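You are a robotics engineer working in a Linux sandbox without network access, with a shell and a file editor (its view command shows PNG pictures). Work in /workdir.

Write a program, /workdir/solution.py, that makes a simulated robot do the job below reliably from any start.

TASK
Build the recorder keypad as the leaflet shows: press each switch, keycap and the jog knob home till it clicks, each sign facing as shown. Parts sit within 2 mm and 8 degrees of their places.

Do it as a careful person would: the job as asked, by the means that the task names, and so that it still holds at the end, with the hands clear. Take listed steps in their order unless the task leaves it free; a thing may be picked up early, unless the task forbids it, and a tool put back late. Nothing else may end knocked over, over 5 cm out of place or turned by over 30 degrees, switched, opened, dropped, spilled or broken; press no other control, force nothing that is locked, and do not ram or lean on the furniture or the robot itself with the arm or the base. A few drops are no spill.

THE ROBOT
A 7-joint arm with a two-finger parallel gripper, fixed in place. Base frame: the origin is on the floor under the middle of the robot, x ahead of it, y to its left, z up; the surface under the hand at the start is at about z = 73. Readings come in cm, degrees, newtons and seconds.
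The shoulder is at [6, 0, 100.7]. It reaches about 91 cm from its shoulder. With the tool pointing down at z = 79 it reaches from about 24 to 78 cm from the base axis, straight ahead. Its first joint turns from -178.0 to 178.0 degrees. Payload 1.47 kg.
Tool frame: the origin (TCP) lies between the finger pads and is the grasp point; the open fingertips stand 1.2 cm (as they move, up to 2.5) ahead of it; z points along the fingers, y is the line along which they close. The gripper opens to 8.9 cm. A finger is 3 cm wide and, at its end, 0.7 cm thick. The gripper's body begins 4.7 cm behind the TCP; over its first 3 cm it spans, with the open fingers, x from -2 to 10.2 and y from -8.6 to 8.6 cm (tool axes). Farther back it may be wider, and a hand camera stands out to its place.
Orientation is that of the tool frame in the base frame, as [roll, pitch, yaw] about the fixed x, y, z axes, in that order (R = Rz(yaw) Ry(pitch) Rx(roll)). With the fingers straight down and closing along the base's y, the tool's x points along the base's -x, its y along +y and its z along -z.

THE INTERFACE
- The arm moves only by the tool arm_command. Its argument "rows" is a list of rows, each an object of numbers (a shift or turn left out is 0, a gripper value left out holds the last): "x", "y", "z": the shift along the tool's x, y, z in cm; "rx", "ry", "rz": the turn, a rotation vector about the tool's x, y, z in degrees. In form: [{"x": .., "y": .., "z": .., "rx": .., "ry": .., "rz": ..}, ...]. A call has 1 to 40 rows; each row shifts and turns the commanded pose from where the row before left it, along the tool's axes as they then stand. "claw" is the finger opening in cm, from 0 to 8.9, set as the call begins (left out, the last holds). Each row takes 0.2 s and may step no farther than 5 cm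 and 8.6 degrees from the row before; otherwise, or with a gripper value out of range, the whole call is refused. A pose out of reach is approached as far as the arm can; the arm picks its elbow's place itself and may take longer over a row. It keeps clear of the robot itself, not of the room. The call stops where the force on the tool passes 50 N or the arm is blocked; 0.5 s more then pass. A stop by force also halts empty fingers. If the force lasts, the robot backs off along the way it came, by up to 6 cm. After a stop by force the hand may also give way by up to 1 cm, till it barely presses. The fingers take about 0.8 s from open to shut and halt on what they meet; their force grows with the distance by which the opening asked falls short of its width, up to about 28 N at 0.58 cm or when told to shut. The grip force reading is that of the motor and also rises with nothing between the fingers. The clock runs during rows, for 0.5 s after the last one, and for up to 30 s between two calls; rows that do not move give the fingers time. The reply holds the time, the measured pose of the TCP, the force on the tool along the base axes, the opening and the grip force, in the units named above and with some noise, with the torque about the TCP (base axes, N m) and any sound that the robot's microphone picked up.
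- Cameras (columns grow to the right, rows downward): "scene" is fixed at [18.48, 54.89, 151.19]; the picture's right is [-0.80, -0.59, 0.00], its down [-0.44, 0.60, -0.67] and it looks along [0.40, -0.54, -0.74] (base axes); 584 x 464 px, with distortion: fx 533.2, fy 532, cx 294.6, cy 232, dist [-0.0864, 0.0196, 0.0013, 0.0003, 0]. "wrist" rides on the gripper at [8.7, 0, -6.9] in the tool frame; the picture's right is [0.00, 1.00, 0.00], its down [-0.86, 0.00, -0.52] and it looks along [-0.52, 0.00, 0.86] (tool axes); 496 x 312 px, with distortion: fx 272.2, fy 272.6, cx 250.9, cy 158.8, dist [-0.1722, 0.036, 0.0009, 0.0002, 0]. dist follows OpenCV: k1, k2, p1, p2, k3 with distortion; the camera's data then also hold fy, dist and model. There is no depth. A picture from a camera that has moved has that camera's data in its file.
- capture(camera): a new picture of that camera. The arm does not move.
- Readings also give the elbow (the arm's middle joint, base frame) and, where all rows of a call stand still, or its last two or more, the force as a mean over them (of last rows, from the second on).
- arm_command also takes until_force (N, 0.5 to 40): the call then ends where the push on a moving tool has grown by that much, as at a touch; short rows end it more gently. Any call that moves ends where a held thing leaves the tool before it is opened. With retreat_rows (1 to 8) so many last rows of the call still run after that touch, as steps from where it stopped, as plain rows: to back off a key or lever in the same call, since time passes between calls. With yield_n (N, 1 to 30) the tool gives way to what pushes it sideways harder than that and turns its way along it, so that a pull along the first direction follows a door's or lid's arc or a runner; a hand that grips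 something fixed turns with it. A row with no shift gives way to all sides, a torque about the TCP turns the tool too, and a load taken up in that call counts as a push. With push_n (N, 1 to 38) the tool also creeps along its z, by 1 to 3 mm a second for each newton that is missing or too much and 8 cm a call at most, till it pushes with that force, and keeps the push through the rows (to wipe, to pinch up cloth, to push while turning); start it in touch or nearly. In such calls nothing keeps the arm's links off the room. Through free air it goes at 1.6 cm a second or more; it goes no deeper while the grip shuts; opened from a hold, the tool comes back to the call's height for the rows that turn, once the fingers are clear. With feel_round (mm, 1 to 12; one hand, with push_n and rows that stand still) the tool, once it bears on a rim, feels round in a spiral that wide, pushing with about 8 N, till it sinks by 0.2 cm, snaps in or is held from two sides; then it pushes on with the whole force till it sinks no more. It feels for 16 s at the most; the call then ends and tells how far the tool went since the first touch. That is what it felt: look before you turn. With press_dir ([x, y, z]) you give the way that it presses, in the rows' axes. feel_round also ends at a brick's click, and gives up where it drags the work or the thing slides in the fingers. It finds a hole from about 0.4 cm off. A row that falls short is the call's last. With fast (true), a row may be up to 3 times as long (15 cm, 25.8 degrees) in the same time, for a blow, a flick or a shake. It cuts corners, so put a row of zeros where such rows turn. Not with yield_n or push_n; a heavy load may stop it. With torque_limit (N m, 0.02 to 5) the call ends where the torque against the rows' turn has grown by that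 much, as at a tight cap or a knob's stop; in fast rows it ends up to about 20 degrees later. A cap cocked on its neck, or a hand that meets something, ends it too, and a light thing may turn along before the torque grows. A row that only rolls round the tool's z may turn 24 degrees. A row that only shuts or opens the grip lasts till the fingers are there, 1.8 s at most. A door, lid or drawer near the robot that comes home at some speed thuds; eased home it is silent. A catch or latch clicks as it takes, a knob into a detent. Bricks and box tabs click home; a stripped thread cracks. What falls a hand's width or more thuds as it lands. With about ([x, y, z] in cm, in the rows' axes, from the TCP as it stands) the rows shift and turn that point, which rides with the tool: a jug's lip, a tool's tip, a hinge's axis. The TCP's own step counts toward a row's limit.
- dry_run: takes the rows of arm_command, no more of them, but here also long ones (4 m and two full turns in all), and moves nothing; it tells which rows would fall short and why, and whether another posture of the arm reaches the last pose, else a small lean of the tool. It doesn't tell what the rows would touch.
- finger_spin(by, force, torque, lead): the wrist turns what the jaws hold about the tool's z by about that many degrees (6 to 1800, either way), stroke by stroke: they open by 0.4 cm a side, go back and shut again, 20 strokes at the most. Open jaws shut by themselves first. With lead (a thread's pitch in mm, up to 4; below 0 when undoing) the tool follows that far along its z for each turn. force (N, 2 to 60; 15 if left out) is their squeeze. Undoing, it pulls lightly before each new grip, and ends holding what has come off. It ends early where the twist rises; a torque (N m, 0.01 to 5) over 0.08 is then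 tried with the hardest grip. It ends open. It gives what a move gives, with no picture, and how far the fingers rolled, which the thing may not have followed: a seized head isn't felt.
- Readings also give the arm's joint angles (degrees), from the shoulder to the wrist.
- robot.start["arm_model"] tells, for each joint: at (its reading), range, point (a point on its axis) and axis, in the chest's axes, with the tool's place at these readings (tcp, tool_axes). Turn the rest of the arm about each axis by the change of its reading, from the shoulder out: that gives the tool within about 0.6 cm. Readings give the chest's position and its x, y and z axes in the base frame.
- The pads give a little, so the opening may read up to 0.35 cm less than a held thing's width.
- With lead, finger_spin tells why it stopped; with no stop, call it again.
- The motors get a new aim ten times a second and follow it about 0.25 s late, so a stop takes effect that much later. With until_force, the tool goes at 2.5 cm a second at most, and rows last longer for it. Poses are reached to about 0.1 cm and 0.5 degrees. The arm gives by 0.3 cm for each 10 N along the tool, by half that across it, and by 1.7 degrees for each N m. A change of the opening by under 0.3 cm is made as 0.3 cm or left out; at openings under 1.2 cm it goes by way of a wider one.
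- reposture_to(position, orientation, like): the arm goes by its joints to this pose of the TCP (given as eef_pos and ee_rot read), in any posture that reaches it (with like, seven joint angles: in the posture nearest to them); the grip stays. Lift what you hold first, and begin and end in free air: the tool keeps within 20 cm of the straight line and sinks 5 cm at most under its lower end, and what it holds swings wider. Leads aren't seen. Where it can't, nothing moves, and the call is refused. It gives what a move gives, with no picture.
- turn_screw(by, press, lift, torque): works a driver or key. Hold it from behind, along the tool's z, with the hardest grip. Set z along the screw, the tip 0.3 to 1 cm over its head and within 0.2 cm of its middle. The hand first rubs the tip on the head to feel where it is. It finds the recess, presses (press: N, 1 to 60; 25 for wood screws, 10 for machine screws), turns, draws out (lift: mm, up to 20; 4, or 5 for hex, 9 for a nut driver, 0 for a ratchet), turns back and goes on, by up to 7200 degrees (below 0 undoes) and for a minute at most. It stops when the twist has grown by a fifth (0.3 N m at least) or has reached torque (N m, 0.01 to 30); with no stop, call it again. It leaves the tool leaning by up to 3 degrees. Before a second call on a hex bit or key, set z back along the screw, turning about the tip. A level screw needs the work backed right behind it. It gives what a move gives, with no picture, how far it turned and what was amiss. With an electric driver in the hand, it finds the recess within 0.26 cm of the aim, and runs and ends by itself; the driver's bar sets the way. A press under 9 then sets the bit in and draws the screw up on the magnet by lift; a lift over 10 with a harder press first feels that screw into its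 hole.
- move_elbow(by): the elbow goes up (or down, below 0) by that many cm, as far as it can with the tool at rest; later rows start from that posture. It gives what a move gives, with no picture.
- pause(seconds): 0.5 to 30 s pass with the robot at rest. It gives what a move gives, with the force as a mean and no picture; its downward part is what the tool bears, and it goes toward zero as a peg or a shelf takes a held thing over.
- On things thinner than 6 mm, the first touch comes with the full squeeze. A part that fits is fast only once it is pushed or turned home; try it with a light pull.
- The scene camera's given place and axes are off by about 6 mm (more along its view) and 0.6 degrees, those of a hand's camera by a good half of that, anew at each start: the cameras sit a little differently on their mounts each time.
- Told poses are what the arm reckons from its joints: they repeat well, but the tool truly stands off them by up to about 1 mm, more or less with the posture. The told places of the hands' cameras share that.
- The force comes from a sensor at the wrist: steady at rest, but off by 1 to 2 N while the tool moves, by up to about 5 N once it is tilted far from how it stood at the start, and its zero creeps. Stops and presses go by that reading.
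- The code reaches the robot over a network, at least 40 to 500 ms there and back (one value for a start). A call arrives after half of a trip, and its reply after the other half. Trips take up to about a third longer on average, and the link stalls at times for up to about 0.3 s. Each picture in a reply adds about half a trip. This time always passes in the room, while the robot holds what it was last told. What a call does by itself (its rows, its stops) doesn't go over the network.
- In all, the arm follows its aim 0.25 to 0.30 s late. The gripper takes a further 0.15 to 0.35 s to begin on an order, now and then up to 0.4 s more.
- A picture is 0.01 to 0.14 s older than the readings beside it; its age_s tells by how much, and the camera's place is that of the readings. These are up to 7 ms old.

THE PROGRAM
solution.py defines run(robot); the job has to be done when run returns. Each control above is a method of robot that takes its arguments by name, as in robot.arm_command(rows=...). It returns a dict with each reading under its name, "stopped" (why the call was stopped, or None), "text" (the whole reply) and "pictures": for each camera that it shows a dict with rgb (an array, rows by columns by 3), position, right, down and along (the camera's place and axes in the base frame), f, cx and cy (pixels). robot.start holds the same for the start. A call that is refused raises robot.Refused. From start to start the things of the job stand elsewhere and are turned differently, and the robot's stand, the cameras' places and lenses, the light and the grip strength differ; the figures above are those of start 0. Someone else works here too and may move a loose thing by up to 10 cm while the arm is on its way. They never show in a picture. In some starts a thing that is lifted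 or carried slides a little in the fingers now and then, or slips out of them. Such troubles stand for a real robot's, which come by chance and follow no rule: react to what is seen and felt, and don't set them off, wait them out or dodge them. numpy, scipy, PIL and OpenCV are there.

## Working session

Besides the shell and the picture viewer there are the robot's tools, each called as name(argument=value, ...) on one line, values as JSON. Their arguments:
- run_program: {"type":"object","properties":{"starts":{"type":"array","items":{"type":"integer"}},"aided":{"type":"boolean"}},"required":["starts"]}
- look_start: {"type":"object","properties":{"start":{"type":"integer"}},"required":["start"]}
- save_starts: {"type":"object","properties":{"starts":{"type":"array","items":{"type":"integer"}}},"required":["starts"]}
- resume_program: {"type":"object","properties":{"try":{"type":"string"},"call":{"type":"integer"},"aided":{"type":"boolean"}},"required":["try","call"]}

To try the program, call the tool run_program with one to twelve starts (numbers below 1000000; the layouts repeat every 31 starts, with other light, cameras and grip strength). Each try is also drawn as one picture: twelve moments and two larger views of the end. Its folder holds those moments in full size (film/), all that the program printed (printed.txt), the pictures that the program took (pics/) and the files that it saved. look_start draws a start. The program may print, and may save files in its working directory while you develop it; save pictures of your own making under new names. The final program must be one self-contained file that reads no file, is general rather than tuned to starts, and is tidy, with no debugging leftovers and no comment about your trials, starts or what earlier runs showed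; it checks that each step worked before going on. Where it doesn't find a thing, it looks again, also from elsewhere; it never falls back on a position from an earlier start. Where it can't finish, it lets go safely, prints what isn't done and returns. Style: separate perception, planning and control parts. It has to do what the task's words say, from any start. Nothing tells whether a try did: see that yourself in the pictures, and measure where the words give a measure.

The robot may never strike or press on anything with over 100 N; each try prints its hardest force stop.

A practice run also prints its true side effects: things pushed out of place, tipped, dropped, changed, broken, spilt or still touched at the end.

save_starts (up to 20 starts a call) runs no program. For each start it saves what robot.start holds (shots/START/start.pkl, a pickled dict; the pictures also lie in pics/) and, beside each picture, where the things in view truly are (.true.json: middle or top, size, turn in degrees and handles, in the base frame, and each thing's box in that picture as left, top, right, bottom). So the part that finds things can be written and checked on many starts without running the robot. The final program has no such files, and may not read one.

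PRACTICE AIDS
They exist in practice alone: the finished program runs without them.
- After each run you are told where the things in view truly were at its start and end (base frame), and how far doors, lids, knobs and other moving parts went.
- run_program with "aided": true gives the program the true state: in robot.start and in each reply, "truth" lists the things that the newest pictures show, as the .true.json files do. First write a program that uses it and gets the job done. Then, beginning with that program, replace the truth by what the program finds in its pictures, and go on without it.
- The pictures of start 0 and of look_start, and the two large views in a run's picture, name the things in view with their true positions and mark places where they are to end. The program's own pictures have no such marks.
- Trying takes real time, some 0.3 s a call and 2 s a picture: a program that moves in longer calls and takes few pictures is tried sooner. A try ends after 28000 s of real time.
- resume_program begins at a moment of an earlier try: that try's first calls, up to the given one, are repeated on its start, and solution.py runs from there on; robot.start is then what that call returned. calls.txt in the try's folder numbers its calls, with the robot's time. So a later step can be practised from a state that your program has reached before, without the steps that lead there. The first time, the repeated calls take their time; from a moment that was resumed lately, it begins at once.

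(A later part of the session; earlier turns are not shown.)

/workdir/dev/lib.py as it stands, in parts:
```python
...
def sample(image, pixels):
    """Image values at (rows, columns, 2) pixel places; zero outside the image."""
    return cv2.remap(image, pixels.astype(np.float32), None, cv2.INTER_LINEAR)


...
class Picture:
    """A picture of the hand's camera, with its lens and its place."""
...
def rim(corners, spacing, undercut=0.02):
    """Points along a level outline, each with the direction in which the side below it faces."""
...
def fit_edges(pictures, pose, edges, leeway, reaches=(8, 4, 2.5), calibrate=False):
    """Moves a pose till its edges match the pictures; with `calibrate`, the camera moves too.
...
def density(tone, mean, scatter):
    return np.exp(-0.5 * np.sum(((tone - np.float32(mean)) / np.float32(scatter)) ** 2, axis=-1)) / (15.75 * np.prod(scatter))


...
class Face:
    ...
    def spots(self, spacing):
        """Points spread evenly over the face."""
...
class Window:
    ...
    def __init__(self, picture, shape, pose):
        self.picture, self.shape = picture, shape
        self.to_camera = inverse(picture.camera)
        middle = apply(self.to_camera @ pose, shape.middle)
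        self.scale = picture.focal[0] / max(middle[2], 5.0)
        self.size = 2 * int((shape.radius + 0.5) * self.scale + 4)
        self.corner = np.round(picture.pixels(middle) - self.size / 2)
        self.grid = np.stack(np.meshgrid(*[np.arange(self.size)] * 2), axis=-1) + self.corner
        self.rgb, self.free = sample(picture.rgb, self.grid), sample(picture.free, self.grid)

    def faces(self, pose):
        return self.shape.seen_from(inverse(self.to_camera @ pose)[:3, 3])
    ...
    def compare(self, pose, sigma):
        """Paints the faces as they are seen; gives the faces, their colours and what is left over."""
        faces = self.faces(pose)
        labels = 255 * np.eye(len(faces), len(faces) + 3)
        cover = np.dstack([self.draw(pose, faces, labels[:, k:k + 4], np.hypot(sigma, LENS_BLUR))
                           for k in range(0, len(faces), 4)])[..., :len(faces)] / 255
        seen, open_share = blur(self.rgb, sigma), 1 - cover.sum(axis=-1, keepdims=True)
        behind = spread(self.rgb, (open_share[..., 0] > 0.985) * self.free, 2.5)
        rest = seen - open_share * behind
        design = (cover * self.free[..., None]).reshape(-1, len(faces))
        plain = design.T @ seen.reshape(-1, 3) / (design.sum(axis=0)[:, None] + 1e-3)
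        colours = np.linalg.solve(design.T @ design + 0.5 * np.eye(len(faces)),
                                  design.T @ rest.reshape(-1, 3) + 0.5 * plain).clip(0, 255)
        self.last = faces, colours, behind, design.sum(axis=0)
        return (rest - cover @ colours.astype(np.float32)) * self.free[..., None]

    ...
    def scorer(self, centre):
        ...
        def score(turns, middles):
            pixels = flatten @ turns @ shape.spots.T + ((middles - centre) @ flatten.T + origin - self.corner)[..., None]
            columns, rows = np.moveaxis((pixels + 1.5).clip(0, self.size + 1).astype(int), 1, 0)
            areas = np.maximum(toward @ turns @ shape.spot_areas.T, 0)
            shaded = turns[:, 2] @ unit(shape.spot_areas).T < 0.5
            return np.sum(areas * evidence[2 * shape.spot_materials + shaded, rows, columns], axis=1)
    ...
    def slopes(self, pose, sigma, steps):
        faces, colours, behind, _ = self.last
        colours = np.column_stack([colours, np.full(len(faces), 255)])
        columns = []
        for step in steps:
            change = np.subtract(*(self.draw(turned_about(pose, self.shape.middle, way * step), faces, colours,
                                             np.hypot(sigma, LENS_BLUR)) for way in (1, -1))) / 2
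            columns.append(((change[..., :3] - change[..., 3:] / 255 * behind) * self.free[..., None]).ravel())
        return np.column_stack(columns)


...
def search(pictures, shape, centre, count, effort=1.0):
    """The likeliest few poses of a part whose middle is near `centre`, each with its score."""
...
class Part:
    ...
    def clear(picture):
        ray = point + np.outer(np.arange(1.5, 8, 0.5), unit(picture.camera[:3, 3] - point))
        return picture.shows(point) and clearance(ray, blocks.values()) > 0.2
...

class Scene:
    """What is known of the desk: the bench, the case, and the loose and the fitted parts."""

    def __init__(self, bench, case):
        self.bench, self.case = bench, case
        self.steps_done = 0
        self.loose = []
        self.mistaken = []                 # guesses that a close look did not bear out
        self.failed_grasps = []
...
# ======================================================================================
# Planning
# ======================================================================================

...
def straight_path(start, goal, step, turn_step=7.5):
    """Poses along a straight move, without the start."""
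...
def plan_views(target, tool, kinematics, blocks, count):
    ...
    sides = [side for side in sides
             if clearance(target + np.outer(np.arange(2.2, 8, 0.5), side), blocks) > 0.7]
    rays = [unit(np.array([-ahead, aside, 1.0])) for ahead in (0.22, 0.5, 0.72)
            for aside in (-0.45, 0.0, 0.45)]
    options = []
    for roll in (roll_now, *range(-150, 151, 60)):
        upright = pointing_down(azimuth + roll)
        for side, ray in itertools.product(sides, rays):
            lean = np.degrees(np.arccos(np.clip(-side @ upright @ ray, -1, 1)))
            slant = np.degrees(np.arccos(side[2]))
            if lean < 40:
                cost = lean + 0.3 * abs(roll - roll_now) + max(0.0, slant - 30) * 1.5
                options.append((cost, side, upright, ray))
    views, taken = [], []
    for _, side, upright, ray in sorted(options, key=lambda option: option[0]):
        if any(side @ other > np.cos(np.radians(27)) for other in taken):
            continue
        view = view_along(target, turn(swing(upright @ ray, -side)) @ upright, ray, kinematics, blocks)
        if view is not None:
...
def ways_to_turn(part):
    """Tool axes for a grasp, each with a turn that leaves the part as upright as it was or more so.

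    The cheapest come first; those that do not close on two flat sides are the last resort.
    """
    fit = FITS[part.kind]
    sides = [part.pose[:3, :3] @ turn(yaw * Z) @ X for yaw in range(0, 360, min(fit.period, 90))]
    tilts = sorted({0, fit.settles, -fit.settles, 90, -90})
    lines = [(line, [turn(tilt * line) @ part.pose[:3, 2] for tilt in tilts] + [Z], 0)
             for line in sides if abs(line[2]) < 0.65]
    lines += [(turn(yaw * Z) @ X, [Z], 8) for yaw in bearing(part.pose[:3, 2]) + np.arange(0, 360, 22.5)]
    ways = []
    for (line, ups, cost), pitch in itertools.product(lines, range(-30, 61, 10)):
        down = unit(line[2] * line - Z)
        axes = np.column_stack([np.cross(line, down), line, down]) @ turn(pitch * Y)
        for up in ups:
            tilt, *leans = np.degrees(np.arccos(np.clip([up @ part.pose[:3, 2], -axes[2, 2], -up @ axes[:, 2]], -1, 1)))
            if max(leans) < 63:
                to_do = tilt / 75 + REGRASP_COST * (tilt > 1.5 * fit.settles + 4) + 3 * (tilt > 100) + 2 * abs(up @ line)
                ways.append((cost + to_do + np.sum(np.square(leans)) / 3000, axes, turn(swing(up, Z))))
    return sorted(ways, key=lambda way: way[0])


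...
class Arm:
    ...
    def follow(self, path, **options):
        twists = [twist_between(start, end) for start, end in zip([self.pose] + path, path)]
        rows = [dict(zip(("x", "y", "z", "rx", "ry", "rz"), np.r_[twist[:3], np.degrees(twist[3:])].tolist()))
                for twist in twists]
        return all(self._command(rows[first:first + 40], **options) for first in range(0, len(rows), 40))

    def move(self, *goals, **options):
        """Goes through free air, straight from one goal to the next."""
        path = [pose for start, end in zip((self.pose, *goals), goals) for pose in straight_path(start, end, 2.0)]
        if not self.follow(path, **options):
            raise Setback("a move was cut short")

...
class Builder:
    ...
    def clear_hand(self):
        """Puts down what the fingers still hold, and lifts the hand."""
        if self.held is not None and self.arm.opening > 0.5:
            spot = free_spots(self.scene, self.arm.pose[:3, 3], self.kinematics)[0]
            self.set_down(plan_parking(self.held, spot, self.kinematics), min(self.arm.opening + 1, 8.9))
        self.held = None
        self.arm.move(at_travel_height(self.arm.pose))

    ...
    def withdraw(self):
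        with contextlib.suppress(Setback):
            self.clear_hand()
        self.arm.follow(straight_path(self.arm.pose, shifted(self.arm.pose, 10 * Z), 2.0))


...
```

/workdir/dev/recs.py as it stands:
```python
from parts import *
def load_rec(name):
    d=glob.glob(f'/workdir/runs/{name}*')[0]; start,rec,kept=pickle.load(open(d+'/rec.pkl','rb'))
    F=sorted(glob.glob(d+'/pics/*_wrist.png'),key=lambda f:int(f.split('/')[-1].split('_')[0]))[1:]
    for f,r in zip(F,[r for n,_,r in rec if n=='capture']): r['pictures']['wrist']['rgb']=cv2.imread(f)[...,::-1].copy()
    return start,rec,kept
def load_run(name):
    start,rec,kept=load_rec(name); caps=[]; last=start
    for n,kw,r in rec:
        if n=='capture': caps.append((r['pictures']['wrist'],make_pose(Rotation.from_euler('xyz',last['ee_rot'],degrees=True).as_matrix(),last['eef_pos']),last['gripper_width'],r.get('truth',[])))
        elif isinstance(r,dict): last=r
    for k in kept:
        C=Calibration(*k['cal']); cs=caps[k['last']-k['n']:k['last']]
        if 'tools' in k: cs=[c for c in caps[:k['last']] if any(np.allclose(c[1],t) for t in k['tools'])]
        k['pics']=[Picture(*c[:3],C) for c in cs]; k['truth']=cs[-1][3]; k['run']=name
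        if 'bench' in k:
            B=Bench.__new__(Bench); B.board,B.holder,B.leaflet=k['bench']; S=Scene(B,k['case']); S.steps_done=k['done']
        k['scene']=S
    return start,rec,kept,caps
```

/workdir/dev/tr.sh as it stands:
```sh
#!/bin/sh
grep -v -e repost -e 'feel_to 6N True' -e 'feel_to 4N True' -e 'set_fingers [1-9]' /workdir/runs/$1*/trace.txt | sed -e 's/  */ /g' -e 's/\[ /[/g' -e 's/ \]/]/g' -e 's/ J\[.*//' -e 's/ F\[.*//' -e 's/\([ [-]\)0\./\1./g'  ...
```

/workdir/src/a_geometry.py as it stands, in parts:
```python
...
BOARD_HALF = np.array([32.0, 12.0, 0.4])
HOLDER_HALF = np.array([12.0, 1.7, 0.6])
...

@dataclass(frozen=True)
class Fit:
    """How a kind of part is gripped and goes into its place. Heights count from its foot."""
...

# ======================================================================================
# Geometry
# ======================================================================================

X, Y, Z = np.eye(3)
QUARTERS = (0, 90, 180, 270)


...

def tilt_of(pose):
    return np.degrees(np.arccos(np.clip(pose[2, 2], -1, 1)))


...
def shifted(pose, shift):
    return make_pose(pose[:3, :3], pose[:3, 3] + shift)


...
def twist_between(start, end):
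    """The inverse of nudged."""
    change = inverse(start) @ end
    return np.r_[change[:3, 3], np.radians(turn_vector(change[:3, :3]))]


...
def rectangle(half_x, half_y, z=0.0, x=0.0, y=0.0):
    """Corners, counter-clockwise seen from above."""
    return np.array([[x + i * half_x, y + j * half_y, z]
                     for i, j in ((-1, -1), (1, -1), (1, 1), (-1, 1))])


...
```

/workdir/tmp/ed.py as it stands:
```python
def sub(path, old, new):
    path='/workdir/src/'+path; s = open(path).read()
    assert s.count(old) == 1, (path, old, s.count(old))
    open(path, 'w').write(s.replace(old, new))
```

run_program(starts=[123], aided=true)

```text
start 123: the program ran to its end; ended at 869 s after 492 calls; force stops 0; side effects: none; picture: runs/029_start123/film.png
truly, at the start (base frame, cm): keypad case middle [59.0, 2.3, 75.4], turned -90.0 degrees; key switch middle [64.7, 11.4, 74.6], turned 91.0 degrees; key switch middle [65.7, 19.1, 74.8], turned 81.0 degrees; key switch middle [75.3, -7.0, 74.0], turned -140.0 degrees; key switch middle [65.4, 15.1, 74.8], turned -94.0 degrees; key switch middle [74.4, -0.6, 74.0], turned -29.0 degrees; key switch middle [67.5, -18.6, 74.8], turned 175.0 degrees; white keycap middle [67.1, -12.5, 74.3], turned 165.0 degrees; blue keycap middle [56.1, 20.7, 74.3], turned 137.0 degrees; black keycap middle [47.5, 21.2, 74.1], turned -125.0 degrees; green keycap middle [51.6, -25.8, 74.3], turned -81.0 degrees; yellow keycap middle [74.8, 5.7, 73.5], turned -66.0 degrees; red keycap middle [63.4, -28.0, 74.3], turned -156.0 degrees; jog knob middle [53.9, 28.7, 74.5], turned 39.0 degrees; blue work board middle [60.0, 2.3, 73.4], turned -90.0 degrees; switch holder middle [68.5, 2.3, 74.4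], turned -90.0 degrees
truly, at the end (base frame, cm): keypad case middle [59.1, 2.3, 75.4], turned -90.0 degrees; key switch middle [59.7, 6.1, 76.2], turned 90.0 degrees; key switch middle [59.7, -1.1, 76.2], turned 0.0 degrees; key switch middle [59.7, 8.5, 76.2], turned -90.0 degrees; key switch middle [59.7, 1.3, 76.2], turned 0.0 degrees; key switch middle [59.7, 10.9, 76.2], turned -90.0 degrees; key switch middle [59.7, 3.7, 76.2], turned -90.0 degrees; white keycap middle [59.7, 10.9, 77.4], turned -90.0 degrees; blue keycap middle [59.7, 8.5, 77.4], turned -90.0 degrees; black keycap middle [59.7, 6.1, 77.4], turned -90.0 degrees; green keycap middle [59.7, 3.7, 77.4], turned -90.0 degrees; yellow keycap middle [59.7, 1.3, 77.4], turned -90.0 degrees; red keycap middle [59.7, -1.1, 77.4], turned 180.0 degrees; jog knob middle [59.3, -5.3, 76.8], turned -34.0 degrees; blue work board middle [60.0, 2.3, 73.4], turned -90.0 degrees; switch holder middle [68.5, 2.3, 74.4], turned -90.0 degrees
The keypad is built: all 13 parts clicked home.
```

```bash
cd /workdir && sh dev/ts.sh 029
```

```text
 stock kno31.2 whi10.7 gre9.4 yel9.2 red8.9 blu8.4 bla7.7 swi5.8 swi4.8 swi4.7 swi4.6 swi4.5 swi4.4 6s
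36 52s p16 swi1: C2(T0r s5.3)T0 fit(h151>90 0>1 o2.46) S(.01,0,2.6) g1.56 H(.04,7,1.0) case.96 case.80 <2,-3,1> S(.02,0,1.4) f2=-.53 snap@14
62 107s p21 swi2: C2(T0r s4.7)T0 fit(h-140>-90 0>1 o2.46) S(.06,0,1.8) g1.56 H(.07,4,1.9) case1.00 case.95 <-4,1,1> S(.04,0,1.5) f2=-.52 snap@14
87 155s p26 swi3: C3(T90r s3.9)T90 sta(h-79>-79 60>30 o2.46) sta(h1>-79 0>0 o2.46) S(.05,0,2.3) g1.56 f2=-.48
104 188s p30 swi3: C3(T90r s6.2)T90 sta(h-80>-88 60>30 o2.46) S(.07,0,2.2) g1.56 f2=-.45
121 221s p34 swi3: C2(T0r s5.4)T0 fit(h2>90 0>1 o2.46) S(.11,0,3.7) g1.6 H(.07,3,1.1) case.94 case.95 <-1,-2,-6> S(.04,0,1.3) f2=-.6 snap@18
152 275s p39 swi4: C2(T0r s5.1)T0 fit(h-6>90 0>1 o2.46) S(.05,1,2.1) g1.56 H(.03,5,1.2) case1.00 case.95 <-2,1,-6> S(.06,0,1.3) f2=-.62 snap@14
176 320s p44 swi5: C2(T0r s5.5)T0 fit(h-4>90 0>1 o2.46) S(.04,1,1.8) g1.6 H(.01,5,1.3) case.95 case.95 <-2,3,17> <1,5,-8> S(.03,0,1.2) f2=-.65 snap@18
202 366s p49 swi6: C2(T0r s6.3)T0 fit(h-10>-90 0>1 o2.46) S(.09,0,3.2) g1.56 H(.18,3,1.1) case.87 case.75 <2,-1,21> <1,1,-5> S(.07,0,1.5) f2=-.62 snap@14
232 418s p54 whi: C2(T0r s10.7)T0 fit(h-14>90 0>1 o2.24) S(.03,0,1.8) g1.8 H(.07,4,1.1) case.86 case1.00 <-3,53,19> <0,-1,-3> S(.08,0,1.8) f2=-.47 snap@18
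266 476s p59 blu: C2(T0r s10.0)T0 fit(h-43>90 0>1 o2.70) S(.02,0,2.0) g1.8 H(.10,0,1.3) case.80 case.97 <1,52,11> <-2,-2,-10> S(.06,0,1.7) f2=-.55 snap@18
302 538s p64 bla: C3(T28 s9.0)T30 sta(h47>103 21>18 o2.70) S(.01,0,2.7) g1.84 f2=-.52
320 573s p68 bla: C2(T0r s8.9)T0 fit(h103>90 0>1 o2.70) S(.01,1,2.7) g1.8 H(.00,2,1.4) case.84 case.97 <0,48,17> <3,-3,-9> S(.05,0,2.0) f2=-.56 snap@18
351 624s p73 gre: C2(T0r s10.0)T0 fit(h-81>-90 0>1 o2.70) S(.04,1,2.4) g1.8 H(.05,6,1.4) case.90 case1.00 <-5,38,19> <1,2,-4> S(.05,0,1.8) f2=-.51 snap@18
382 680s p78 yel: C2(T0r s9.8)T0 fit(h115>90 0>1 o2.70) S(.03,0,2.0) g1.8 H(.06,6,1.1) case.90 case.97 <3,41,21> <1,0,0> S(.08,0,1.8) f2=-.5 snap@18
422 748s p83 red: C2(T0r s9.4)T0 fit(h-65>-90 0>1 o2.70) S(.04,1,2.1) g1.8 H(.01,1,1.1) case.90 case.70 <1,47,14> <2,0,-10> S(.10,0,1.8) f2=-.61 snap@18
459 811s p88 jog: C2(T0r s27.3)T0 fit(h-16>-90 0>1 o5.10) S(.04,4,3.0) g4.12 H(.10,2,1.2) case.65 case.00 <-2,1,1> S(.04,0,2.2) f2=-.57 snap@22
```

```bash
cd /workdir && python - <<'EOF'
import sys; sys.path.insert(0,'tmp')
from ed import sub
sub('c_parts.py','''    return np.exp(-0.5 * np.sum(((tone - np.float32(mean)) / np.float32(scatter)) ** 2, axis=-1)) / (15.75 * np.prod(scatter))
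''','''    deviation = (tone - np.float32(mean)) / np.float32(scatter)
    return np.exp(-0.5 * np.sum(deviation ** 2, axis=-1)) / ((2 * np.pi) ** 1.5 * np.prod(scatter))
''')
sub('c_parts.py','''        self.rgb, self.free = sample(picture.rgb, self.grid), sample(picture.free, self.grid)
''','''        self.rgb, self.free = sample(picture.rgb, self.grid), sample(picture.free, self.grid)
        self.painted = None    # the faces, their colours and the background, as last compared
''')
sub('c_parts.py','''        """Paints the faces as they are seen; gives the faces, their colours and what is left over."""''','''        """Paints the faces in the colours in which they are seen; gives what that leaves unexplained."""''')
sub('c_parts.py','self.last = faces, colours, behind, design.sum(axis=0)','self.painted = faces, colours, behind')
sub('c_parts.py','''        faces, colours, behind, _ = self.last
''','''        """How the painted drawing changes with each of the steps."""
        faces, colours, behind = self.painted
''')
sub('c_parts.py','''            pixels = flatten @ turns @ shape.spots.T + ((middles - centre) @ flatten.T + origin - self.corner)[..., None]
''','''            places = (middles - centre) @ flatten.T + origin - self.corner
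            pixels = flatten @ turns @ shape.spots.T + places[..., None]
''')
sub('f_grasp.py','''            tilt, *leans = np.degrees(np.arccos(np.clip([up @ part.pose[:3, 2], -axes[2, 2], -up @ axes[:, 2]], -1, 1)))
''','''            tilt, *leans = angle_of([up @ part.pose[:3, 2], -axes[2, 2], -up @ axes[:, 2]])
''')
sub('a_geometry.py','''def tilt_of(pose):
    return np.degrees(np.arccos(np.clip(pose[2, 2], -1, 1)))
''','''def angle_of(cosine):
    return np.degrees(np.arccos(np.clip(cosine, -1, 1)))


def tilt_of(pose):
    return angle_of(pose[2, 2])
''')
sub('e_room.py','''            lean = np.degrees(np.arccos(np.clip(-side @ upright @ ray, -1, 1)))
            slant = np.degrees(np.arccos(side[2]))
''','''            lean, slant = angle_of([-side @ upright @ ray, side[2]])
''')
sub('h_job.py','''        with contextlib.suppress(Setback):
            self.clear_hand()
        self.arm.follow(straight_path(self.arm.pose, shifted(self.arm.pose, 10 * Z), 2.0))
''','''        """Puts down whatever is still held, at another spot if need be, and lifts the hand well clear."""
        for _ in range(3):
            with contextlib.suppress(Setback):
                self.clear_hand()
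                self.arm.move(shifted(self.arm.pose, 10 * Z))
                break
''')
sub('c_world.py','class Scene:','''# ======================================================================================
# Perception: the whole desk
# ======================================================================================


class Scene:''')
sub('d_kinematics.py','# Planning\n','# Planning: reach, views and paths\n')
sub('f_grasp.py','@dataclass\nclass Transfer:','''# ======================================================================================
# Planning: grasps and places
# ======================================================================================


@dataclass
class Transfer:''')
EOF
sh dev/build.sh dev; python - <<'EOF'
import ast,re
s=open('/workdir/dev/lib.py').read(); t=ast.parse(s)
names=[n.name for n in ast.walk(t) if isinstance(n,(ast.FunctionDef,ast.ClassDef))]+[x.id for n in t.body if isinstance(n,ast.Assign) for tg in n.targets for x in ast.walk(tg) if isinstance(x,ast.Name)]+[a.asname or a.name for n in t.body if isinstance(n,(ast.Import,ast.ImportFrom)) for a in n.names]
print([n for n in names if len(re.findall(r'\b'+n+r'\b',s))<2])
for f in ast.walk(t):
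    if isinstance(f,ast.FunctionDef):
        st={n.id for n in ast.walk(f) if isinstance(n,ast.Name) and isinstance(n.ctx,ast.Store)}|{a.arg for a in f.args.args}
        ld={n.id for n in ast.walk(f) if isinstance(n,ast.Name) and isinstance(n.ctx,ast.Load)}
        if st-ld-{'_','self'}: print(f.name,st-ld)
print(max(map(len,s.splitlines())),len(s.splitlines()))
EOF
```

```text
['run', '__post_init__']
121 1853
```

run_program(starts=[98,99], aided=true)

```text
start 98: the program ran to its end; ended at 992 s after 542 calls; force stops 0; side effects: none; picture: runs/030_start98/film.png
truly, at the start (base frame, cm): keypad case middle [59.0, 2.3, 75.4], turned -90.0 degrees; key switch middle [74.9, 18.1, 74.0], turned -5.0 degrees; key switch middle [65.0, -10.5, 74.6], turned -157.0 degrees; key switch middle [74.1, 14.3, 74.0], turned 12.0 degrees; key switch middle [75.1, 4.1, 74.0], turned 77.0 degrees; key switch middle [71.5, 7.5, 74.8], turned -124.0 degrees; key switch middle [73.1, -16.9, 74.0], turned -26.0 degrees; white keycap middle [75.1, -10.5, 73.5], turned 69.0 degrees; blue keycap middle [59.8, 24.4, 74.3], turned 37.0 degrees; black keycap middle [48.7, 24.8, 74.3], turned 1.0 degrees; green keycap middle [52.7, -27.8, 74.3], turned 140.0 degrees; yellow keycap middle [64.9, 24.2, 74.3], turned 41.0 degrees; red keycap middle [59.3, -30.9, 73.9], turned 91.0 degrees; jog knob middle [54.5, 26.8, 74.5], turned 180.0 degrees; blue work board middle [60.0, 2.3, 73.4], turned -90.0 degrees; switch holder middle [68.5, 2.3, 74.4], turned -90.0 degrees
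truly, at the end (base frame, cm): keypad case middle [59.1, 2.3, 75.4], turned -90.0 degrees; key switch middle [59.7, 1.3, 76.2], turned 0.0 degrees; key switch middle [59.7, 10.9, 76.2], turned 90.0 degrees; key switch middle [59.7, 3.7, 76.2], turned 0.0 degrees; key switch middle [59.7, -1.1, 76.2], turned 90.0 degrees; key switch middle [59.7, 6.1, 76.2], turned -90.0 degrees; key switch middle [59.7, 8.5, 76.2], turned 0.0 degrees; white keycap middle [59.7, 10.9, 77.4], turned -90.0 degrees; blue keycap middle [59.7, 8.5, 77.4], turned -90.0 degrees; black keycap middle [59.7, 6.1, 77.4], turned 0.0 degrees; green keycap middle [59.7, 3.7, 77.4], turned -90.0 degrees; yellow keycap middle [59.7, 1.3, 77.4], turned 90.0 degrees; red keycap middle [59.7, -1.1, 77.4], turned 0.0 degrees; jog knob middle [59.3, -5.3, 76.8], turned 125.0 degrees; blue work board middle [60.0, 2.3, 73.4], turned -90.0 degrees; switch holder middle [68.5, 2.3, 74.4], turned -90.0 degrees
switch 3: the fingers did not get a proper hold; looking again
The keypad is built: all 13 parts clicked home.

start 99: the program ran to its end; ended at 1213 s after 720 calls; force stops 0; side effects: none; picture: runs/030_start99/film.png
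truly, at the start (base frame, cm): keypad case middle [59.0, 17.3, 75.4], turned -90.0 degrees; key switch middle [66.2, 31.1, 74.8], turned 5.0 degrees; key switch middle [71.7, 31.5, 74.8], turned -12.0 degrees; key switch middle [73.7, 10.2, 74.0], turned -110.0 degrees; key switch middle [74.0, 7.4, 73.8], turned 94.0 degrees; key switch middle [69.9, 38.7, 74.8], turned -56.0 degrees; key switch middle [68.5, 7.3, 75.2], turned -90.0 degrees; white keycap middle [62.9, 1.1, 74.3], turned -26.0 degrees; blue keycap middle [55.9, 41.3, 74.3], turned -174.0 degrees; black keycap middle [62.8, 43.4, 74.3], turned 153.0 degrees; green keycap middle [52.1, -14.0, 74.3], turned 36.0 degrees; yellow keycap middle [73.0, 27.7, 74.0], turned -37.0 degrees; red keycap middle [56.4, -21.6, 73.5], turned 139.0 degrees; jog knob middle [46.7, 43.8, 74.2], turned -67.0 degrees; blue work board middle [60.0, 17.3, 73.4], turned -90.0 degrees; switch holder middle [68.5, 17.3, 74.4], turned -90.0 degrees
truly, at the end (base frame, cm): keypad case middle [59.1, 17.3, 75.4], turned -90.0 degrees; key switch middle [59.7, 16.3, 76.2], turned -180.0 degrees; key switch middle [59.7, 23.5, 76.2], turned 0.0 degrees; key switch middle [59.7, 18.7, 76.2], turned -90.0 degrees; key switch middle [59.7, 25.9, 76.2], turned 90.0 degrees; key switch middle [59.7, 21.1, 76.2], turned 180.0 degrees; key switch middle [59.7, 13.9, 76.2], turned 0.0 degrees; white keycap middle [59.7, 25.9, 77.4], turned -90.0 degrees; blue keycap middle [59.7, 23.5, 77.4], turned -90.0 degrees; black keycap middle [59.7, 21.1, 77.4], turned -180.0 degrees; green keycap middle [59.7, 18.7, 77.4], turned -90.0 degrees; yellow keycap middle [59.7, 16.3, 77.4], turned -90.0 degrees; red keycap middle [59.7, 13.9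, 77.4], turned -180.0 degrees; jog knob middle [59.3, 9.7, 76.8], turned -141.0 degrees; blue work board middle [60.1, 17.3, 73.4], turned -90.0 degrees; switch holder middle [68.5, 17.3, 74.4], turned -90.0 degrees
truly, parts that move: cooler cool button slides from 0 (shut) to 1 (open) mm: -0 at the start, -0 to -0 on the way, -0 at the end; cooler swing button slides from 0 (shut) to 1 (open) mm: -0 at the start, -0 to -0 on the way, -0 at the end
switch 3: it slipped out of the fingers; looking again
black keycap: it slipped out of the fingers; looking again
The keypad is built: all 13 parts clicked home.
```

```bash
cd /workdir && for s in 98 99; do sh dev/ts.sh 030_start$s; done
```

```text
 stock kno31.6 gre9.5 bla9.5 yel9.3 whi7.6 red6.1 swi6.2 swi6.1 swi5.3 swi4.6 swi4.4 swi3.7 7s
36 57s p16 swi1: C3(T90r s6.3)T90 sta(h-157>67 30>60 o2.46) S(.04,1,2.3) g1.57 f2=-.35
57 111s p20 swi1: C2(T0r s6.5)T0 fit(h65>90 0>0 o2.46) S(.03,1,2.8) g1.57 H(.01,6,1.1) case.84 case.83 <3,-1,7> S(.03,0,1.4) f2=-.47 snap@14
88 163s p25 swi2: C2(T0r s5.3)T0 fit(h64>90 0>0 o2.46) S(.01,1,1.8) g1.57 H(.11,2,1.2) case.81 case.96 <2,6,6> S(.06,0,1.3) f2=-.49 snap@14
115 211s p30 swi3: C2(T0r s6.2)T0 sta(h145>88 0>0 o2.46) S(.05,1,1.5) g0.0 SETBACK the fingers did not get a proper hold stock kno31.0 whi10.2 gre9.3 yel8.9 bla8.6 blu8.3 red6.4 swi4.7 swi4.4 swi4.1 swi4.1 9s
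142 253s p41 swi3: C3(T30r s6.3)T31 sta(h57>88 0>30 o2.46) S(.01,2,1.2) g1.61 f2=-.5
159 300s p45 swi3: C2(T0r s5.9)T0 fit(h88>90 0>0 o2.46) S(.02,0,4.0) g1.57 H(.03,6,1.2) case.89 case.85 <-1,-3,-1> S(.01,0,1.3) f2=-.55 snap@14
186 345s p50 swi4: C2(T0r s5.3)T0 fit(h102>90 0>0 o2.46) S(.01,0,2.1) g1.57 H(.09,6,1.3) case.95 case1.00 <2,1,4> S(.03,0,1.3) f2=-.49 snap@18
211 390s p55 swi5: C2(T0r s5.0)T0 fit(h86>90 0>0 o2.46) S(.03,0,2.9) g1.57 H(.05,4,1.9) case.95 case.96 <4,-1,8> S(.01,0,1.3) f2=-.43 snap@18
241 441s p60 swi6: C2(T0r s5.1)T0 fit(h78>90 0>0 o2.46) S(.02,1,3.1) g1.57 H(.06,5,2.3) case.96 case.75 <1,0,4> S(.03,0,1.5) f2=-.47 snap@18
271 492s p65 whi: C2(T0r s10.1)T0 fit(h-111>90 0>0 o2.70) S(.07,0,2.2) g1.78 H(.05,9,1.0) case.85 case1.00 <-1,48,25> <1,0,5> S(.02,0,1.5) f2=-.43 snap@18
301 553s p70 blu: C2(T0r s9.6)T0 fit(h37>-90 0>0 o2.70) S(.04,1,2.0) g1.78 H(.03,2,2.0) case1.00 case1.00 <-3,42,19> <-2,-3,-4> S(.04,0,1.6) f2=-.53 snap@18
336 616s p75 bla: C2(T0r s9.8)T0 fit(h91>90 0>0 o2.70) S(.01,1,3.1) g1.78 H(.02,1,1.6) case.89 case1.00 <4,44,16> <1,3,-5> S(.01,0,2.0) f2=-.51 snap@18
372 680s p80 gre: C2(T0r s9.9)T0 fit(h-39>90 0>0 o2.70) S(.01,0,1.5) g1.78 H(.05,0,1.3) case.97 case.97 <2,40,19> <-4,-3,-4> S(.10,0,2.0) f2=-.5 snap@18
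411 750s p85 yel: C2(T0r s9.4)T0 fit(h42>90 0>0 o2.70) S(.04,0,2.2) g1.78 H(.07,5,1.1) case.98 case1.00 <-1,40,25> <-2,5,9> S(.07,0,2.0) f2=-.35 snap@18
451 817s p90 red: C3(T90r s7.3)T90 sta(h-83>67 0>60 o2.70) S(.05,0,1.4) g1.78 f2=-.25
473 864s p94 red: C2(T0r s9.7)T0 fit(h-23>-90 0>0 o2.70) S(.02,1,2.8) g1.78 H(.08,2,1.3) case.84 case.70 <3,42,11> <5,-6,-13> S(.08,0,2.1) f2=-.57 snap@18
509 930s p99 jog: C2(T0r s28.6)T0 fit(h-35>-90 0>0 o5.10) S(.03,3,5.0) g4.13 H(.08,2,1.6) case.60 case.00 <-4,1,-6> S(.02,0,2.9) f2=-.54 snap@22
 stock kno12.3 whi10.6 yel9.7 gre9.6 bla9.3 blu8.7 red8.3 swi5.8 swi5.7 swi4.8 swi4.7 swi4.2 swi3.4 7s
36 47s p16 swi1: C3(T90r s5.2)T90 sta(h-5>85 30>60 o2.46) sta(h-27>85 30>60 o2.46) sta(h117>85 0>0 o2.90) S(.11,0,2.4) g1.76 f2=-.7
56 98s p20 swi1: C3(T90r s6.9)T90 sta(h-31>-67 30>60 o2.46) S(.02,1,2.4) f4=.08 f3T=.03 g1.56 f2=-.43
76 136s p24 swi1: C2(T0r s5.7)T0 fit(h24>90 0>0 o2.46) S(.05,1,3.1) g1.56 H(.06,5,1.1) case.85 case.67 <0,-3,-7> S(.03,0,1.3) f2=-.54 snap@14
103 180s p29 swi2: C3(T4 s5.5)T0 sta(h-12>-55 10>7 o2.46) S(.03,1,2.1) g1.56 f2=-.63
120 211s p33 swi2: C2(T0r s6.3)T0 fit(h35>90 0>0 o2.46) S(.04,0,3.1) g1.56 H(.10,3,1.4) case.81 case.74 <4,-2,-7> S(.09,0,1.4) f2=-.54 snap@14
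151 260s p38 swi3: C2(T0r s5.7)T0 sta(h34>115 10>10 o2.46) S(.01,2,2.3) g1.56 f2=-.58
167 289s p41 swi3: C2(T0r s7.2)T0 fit(h26>90 0>0 o2.46) S(.02,1,2.8) g1.56 STOP stopped in row 4: the held thing left the tool; the commanded pos SETBACK it slipped out of the fingers stock whi10.7 gre9.6 yel9.5 bla9.1 blu8.8 red7.9 kno7.8 swi4.9 swi4.6 swi4.0 swi3.8 9s
198 329s p52 swi3: C3(T90r s6.8)T90 sta(h-61>-61 60>30 o2.46) sta(h-92>-61 0>0 o2.46) S(.05,1,2.3) g1.56 f2=-.65
219 380s p56 swi3: C3(T90r s5.9)T90 sta(h-61>-70 60>30 o2.46) S(.10,1,2.4) g1.56 f2=-.62
237 411s p60 swi3: C2(T0r s5.5)T0 fit(h20>90 0>0 o2.46) S(.04,0,2.8) g1.56 H(.08,2,1.2) case.90 case.74 <-2,-1,18> <-1,-7,-8> S(.05,0,1.4) f2=-.57 snap@18
267 460s p65 swi4: C3(T4 s5.3)T0 sta(h160>85 0>4 o2.46) S(.07,1,2.0) g1.56 f2=-.71
287 494s p69 swi4: C2(T0r s5.9)T0 fit(h-6>90 0>0 o2.46) S(.04,1,2.6) g1.56 H(.03,5,1.4) case.92 case.81 <-2,3,31> <-2,-4,0> S(.06,0,1.4) f2=-.47 snap@14
317 541s p74 swi5: C2(T0r s5.2)T0 fit(h94>-90 0>0 o2.46) S(.02,1,1.9) g1.56 H(.12,3,1.2) case.91 case.75 <0,0,0> S(.08,0,1.6) f2=-.49 snap@18
349 595s p79 swi6: C2(T0r s4.5)T0 fit(h-0>90 0>0 o2.46) S(.02,0,1.5) g1.56 H(.02,4,2.0) case.84 case.75 <-3,-2,12> S(.12,0,1.6) f2=-.36 snap@14
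378 642s p84 whi: C2(T0r s11.0)T0 fit(h-26>-90 0>0 o2.70) S(.04,0,1.7) g1.8 H(.11,3,1.0) case1.00 case1.00 <-7,45,16> <4,3,-7> S(.09,0,1.6) f2=-.47 snap@18
413 699s p89 blu: C3(T1 s9.6)T0 sta(h-83>-46 0>1 o2.70) S(.01,0,2.4) g1.8 f2=-.72
431 728s p93 blu: C2(T0r s8.2)T0 fit(h44>90 0>0 o2.70) S(.02,0,2.2) g1.8 H(.13,2,1.7) case.80 case1.00 <2,48,10> <2,-1,-4> S(.04,0,1.7) f2=-.43 snap@18
461 777s p98 bla: C3(T0r s9.6)T0 sta(h-27>-46 10>10 o2.70) S(.04,1,2.5) g1.8 f2=-.7
478 810s p102 bla: C2(T0r s9.6)T0 fit(h44>90 0>0 o2.70) S(.05,0,2.5) g1.8 STOP stopped in row 6: the held thing left the tool; the commanded pos SETBACK it slipped out of the fingers stock kno20.8 gre9.3 yel8.8 bla8.3 red7.6 5s
510 851s p113 bla: C2(T0r s9.0)T0 fit(h45>90 0>0 o2.70) S(.04,0,2.5) g1.8 H(.04,1,1.5) case.88 case1.00 <3,49,17> <2,-5,-5> S(.09,0,2.1) f2=-.45 snap@18
544 914s p118 gre: C2(T0r s10.0)T0 fit(h36>-90 0>0 o2.70) S(.02,0,2.1) g1.8 H(.13,3,1.1) case.89 case.96 <-1,40,14> <0,5,9> <6,7,-11> S(.12,0,1.7) f2=-.51 snap@18
579 971s p123 yel: C3(T24 s9.2)T23 sta(h152>115 22>12 o2.70) S(.01,0,1.1) g1.84 f2=-.73
597 1008s p127 yel: C2(T0r s9.8)T0 fit(h116>90 0>0 o2.70) S(.04,0,1.7) g1.8 H(.05,3,1.1) case.97 case1.00 <-2,50,15> f6=.36 <2,28,-36> <3,1,-10> S(.05,0,1.7) f2=-.5 snap@18
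630 1059s p132 red: C2(T0r s8.9)T0 fit(h49>90 0>0 o2.70) S(.01,0,3.0) g1.8 H(.04,1,1.3) case.96 case.90 <1,45,13> <0,0,4> <1,-1,-12> S(.04,0,2.2) f2=-.49 snap@18
668 1121s p137 jog: C3(T16 s29.4)T15 sta(h-174>115 10>6 o5.10) S(.02,2,2.4) g4.16 f2=-.57
687 1158s p141 jog: C2(T0r s22.2)T0 fit(h88>90 0>0 o5.10) S(.03,4,1.9) g4.2 H(.09,2,1.4) case1.00 case.00 <5,-3,67> <6,-1,-4> S(.05,0,1.9) f2=-.49 snap@22
```

```bash
cd /workdir && python - <<'EOF'
import re,glob,numpy as np
for d in sorted(glob.glob('runs/0[23]*')):
    try: L=open(d+'/trace.txt').read().splitlines()
    except: continue
    out=[]
    for l in L:
        m=re.search(r'confirm (\d) (\w+)\[(.*?)\] y\S+ T(\d+)(r?) .*err\[(.*?)\] y\S+ T(\d+) \[(\S+),',l)
        if m and m[7]=='0':
            p=[float(x) for x in m[3].split()]; h={'switch':1.0,'knob':.765}.get(m[2],.565)
            out.append((p[0],p[1],p[2]-h-float(m[8]),m[5],m[2]))
    if len(out)>5:
        z=np.array([o[2] for o in out]); print(d,len(z),f'{z.mean():.2f} {z.std():.2f}',' '.join(f'{o[4][:2]}({o[0]:.0f},{o[1]:.0f}){o[2]:.2f}{o[3]}' for o in out if abs(o[2]-.05)>.15 or not o[3]))
EOF
grep "fit_edges 14" runs/030_start99/trace.txt; awk 'length>120 {print FILENAME": "FNR": "$0}' src/*.py
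```

```text
runs/021_start16 15 0.04 0.05 
runs/022_start84 14 0.02 0.03 
runs/024_start84 15 0.04 0.04 
runs/025_start100 18 -0.02 0.05 
runs/026_start110 16 0.00 0.08 bl(59,31)-0.19r kn(54,38)-0.11r
runs/026_start114 16 0.02 0.05 bl(70,6)0.12
runs/029_start123 13 -0.04 0.04 
runs/030_start98 14 0.03 0.04 
runs/030_start99 24 0.19 0.06 sw(72,31)0.26 sw(72,31)0.25 sw(70,39)0.23r sw(74,10)0.28 sw(74,10)0.26 sw(54,0)0.24r sw(66,31)0.24r wh(63,1)0.20r bl(56,41)0.23 bl(56,41)0.25 bl(63,43)0.25 bl(63,43)0.22r
[36 47s p16]   fit_edges 14 [59.14 17.29 76.21] y-90.1 T0.4 d[ 0.    0.   -0.23] share 1.00 
[36 47s p16]   fit_edges 14 [59.14 17.29 76.2 ] y-90.1 T0.4 d[ 0.   -0.   -0.01] share 1.00 
src/f_grasp.py: 92:                 to_do = tilt / 75 + REGRASP_COST * (tilt > 1.5 * fit.settles + 4) + 3 * (tilt > 100) + 2 * abs(up @ line)
```

```bash
cd /workdir && cat > tmp/v44.py <<'EOF'
import sys; sys.path[:0]=['/workdir/dev']
from recs import *
for d in sorted(glob.glob('/workdir/runs/0[123]*')):
    try: start,rec,kept,caps=load_run(d.split('/')[-1])
    except Exception as e: continue
    if not kept or kept[0]['name']!='take_stock' or kept[0]['done']: continue
    k=kept[0]; C=k['pics'][0].calibration; S=k['scene']; V=[Picture(*c[:3],C) for c in caps[:k['last']]][-14:]
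    h,sh=fit_edges(V,S.bench.holder,rim(rectangle(*HOLDER_HALF[:2]),0.7),(1,1,1,1e-5,1e-5,.05),(4,2.5,2.5))
    b,sb=fit_edges(V,S.bench.board,rim(rectangle(*BOARD_HALF[:2]),1),(1,1,1,1e-5,1e-5,.05),(4,2.5,2.5))
    T=[t for c in caps for t in c[3] if 'case' in t['name']]
    print(d[-12:],'case',S.case[:3,3],f'T{tilt_of(S.case):.1f}',T[0]['foot_top_z'] if T else '',f'holder {h[2,3]-75:.2f} {sh:.2f} board {b[2,3]-73.8:.2f} {sb:.2f}',twist_between(np.eye(4),C.correction)[:3])
EOF
python tmp/v44.py
```

```text
s/015_start0 case [58.25  6.68 74.14] T0.6 [73.8, 77.1] holder 0.92 0.47 board -0.13 0.22 [ 0.13 -0.78  1.86]
s/016_start0 case [58.92  7.22 76.04] T0.1 [73.8, 77.1] holder -0.11 1.00 board -0.19 0.92 [-0.58 -0.23  0.04]
s/018_start0 case [58.92  7.22 76.02] T0.2 [73.8, 77.1] holder -0.12 1.00 board -0.21 0.93 [-0.54 -0.23  0.05]
/021_start16 case [59.05 12.28 76.03] T0.1 [73.8, 77.1] holder -0.07 1.00 board -0.16 0.97 [-0.1   0.02  0.22]
/022_start84 case [47.78 -1.69 75.77] T3.7 [72.9, 77.5] holder -0.10 1.00 board -0.22 0.84 [-0.19 -0.02  0.15]
/024_start84 case [47.78 -1.69 75.81] T3.7 [72.9, 77.5] holder -0.05 1.00 board -0.20 0.82 [-0.21 -0.04  0.12]
025_start100 case [52.96  2.64 75.81] T1.1 [73.5, 77.1] holder -0.10 1.00 board -0.20 0.89 [-0.16  0.07  0.28]
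026_start110 case [58.94 12.31 75.99] T0.5 [73.8, 77.1] holder -0.11 1.00 board -0.22 0.96 [-0.08  0.13  0.11]
026_start114 case [58.96 12.32 76.  ] T0.2 [73.8, 77.1] holder -0.09 1.00 board -0.18 0.97 [ 0.21  0.07 -0.64]
029_start123 case [59.1   2.25 75.96] T0.7 [73.8, 77.1] holder -0.14 1.00 board -0.25 0.94 [ 0.38 -0.09 -0.85]
/030_start98 case [59.    2.31 76.01] T0.5 [73.8, 77.1] holder -0.05 1.00 board -0.22 0.90 [-0.12  0.35 -0.25]
/030_start99 case [59.14 17.29 76.2 ] T0.4 [73.8, 77.1] holder 0.15 1.00 board 0.00 0.93 [-0.08 -0.06  0.28]
```

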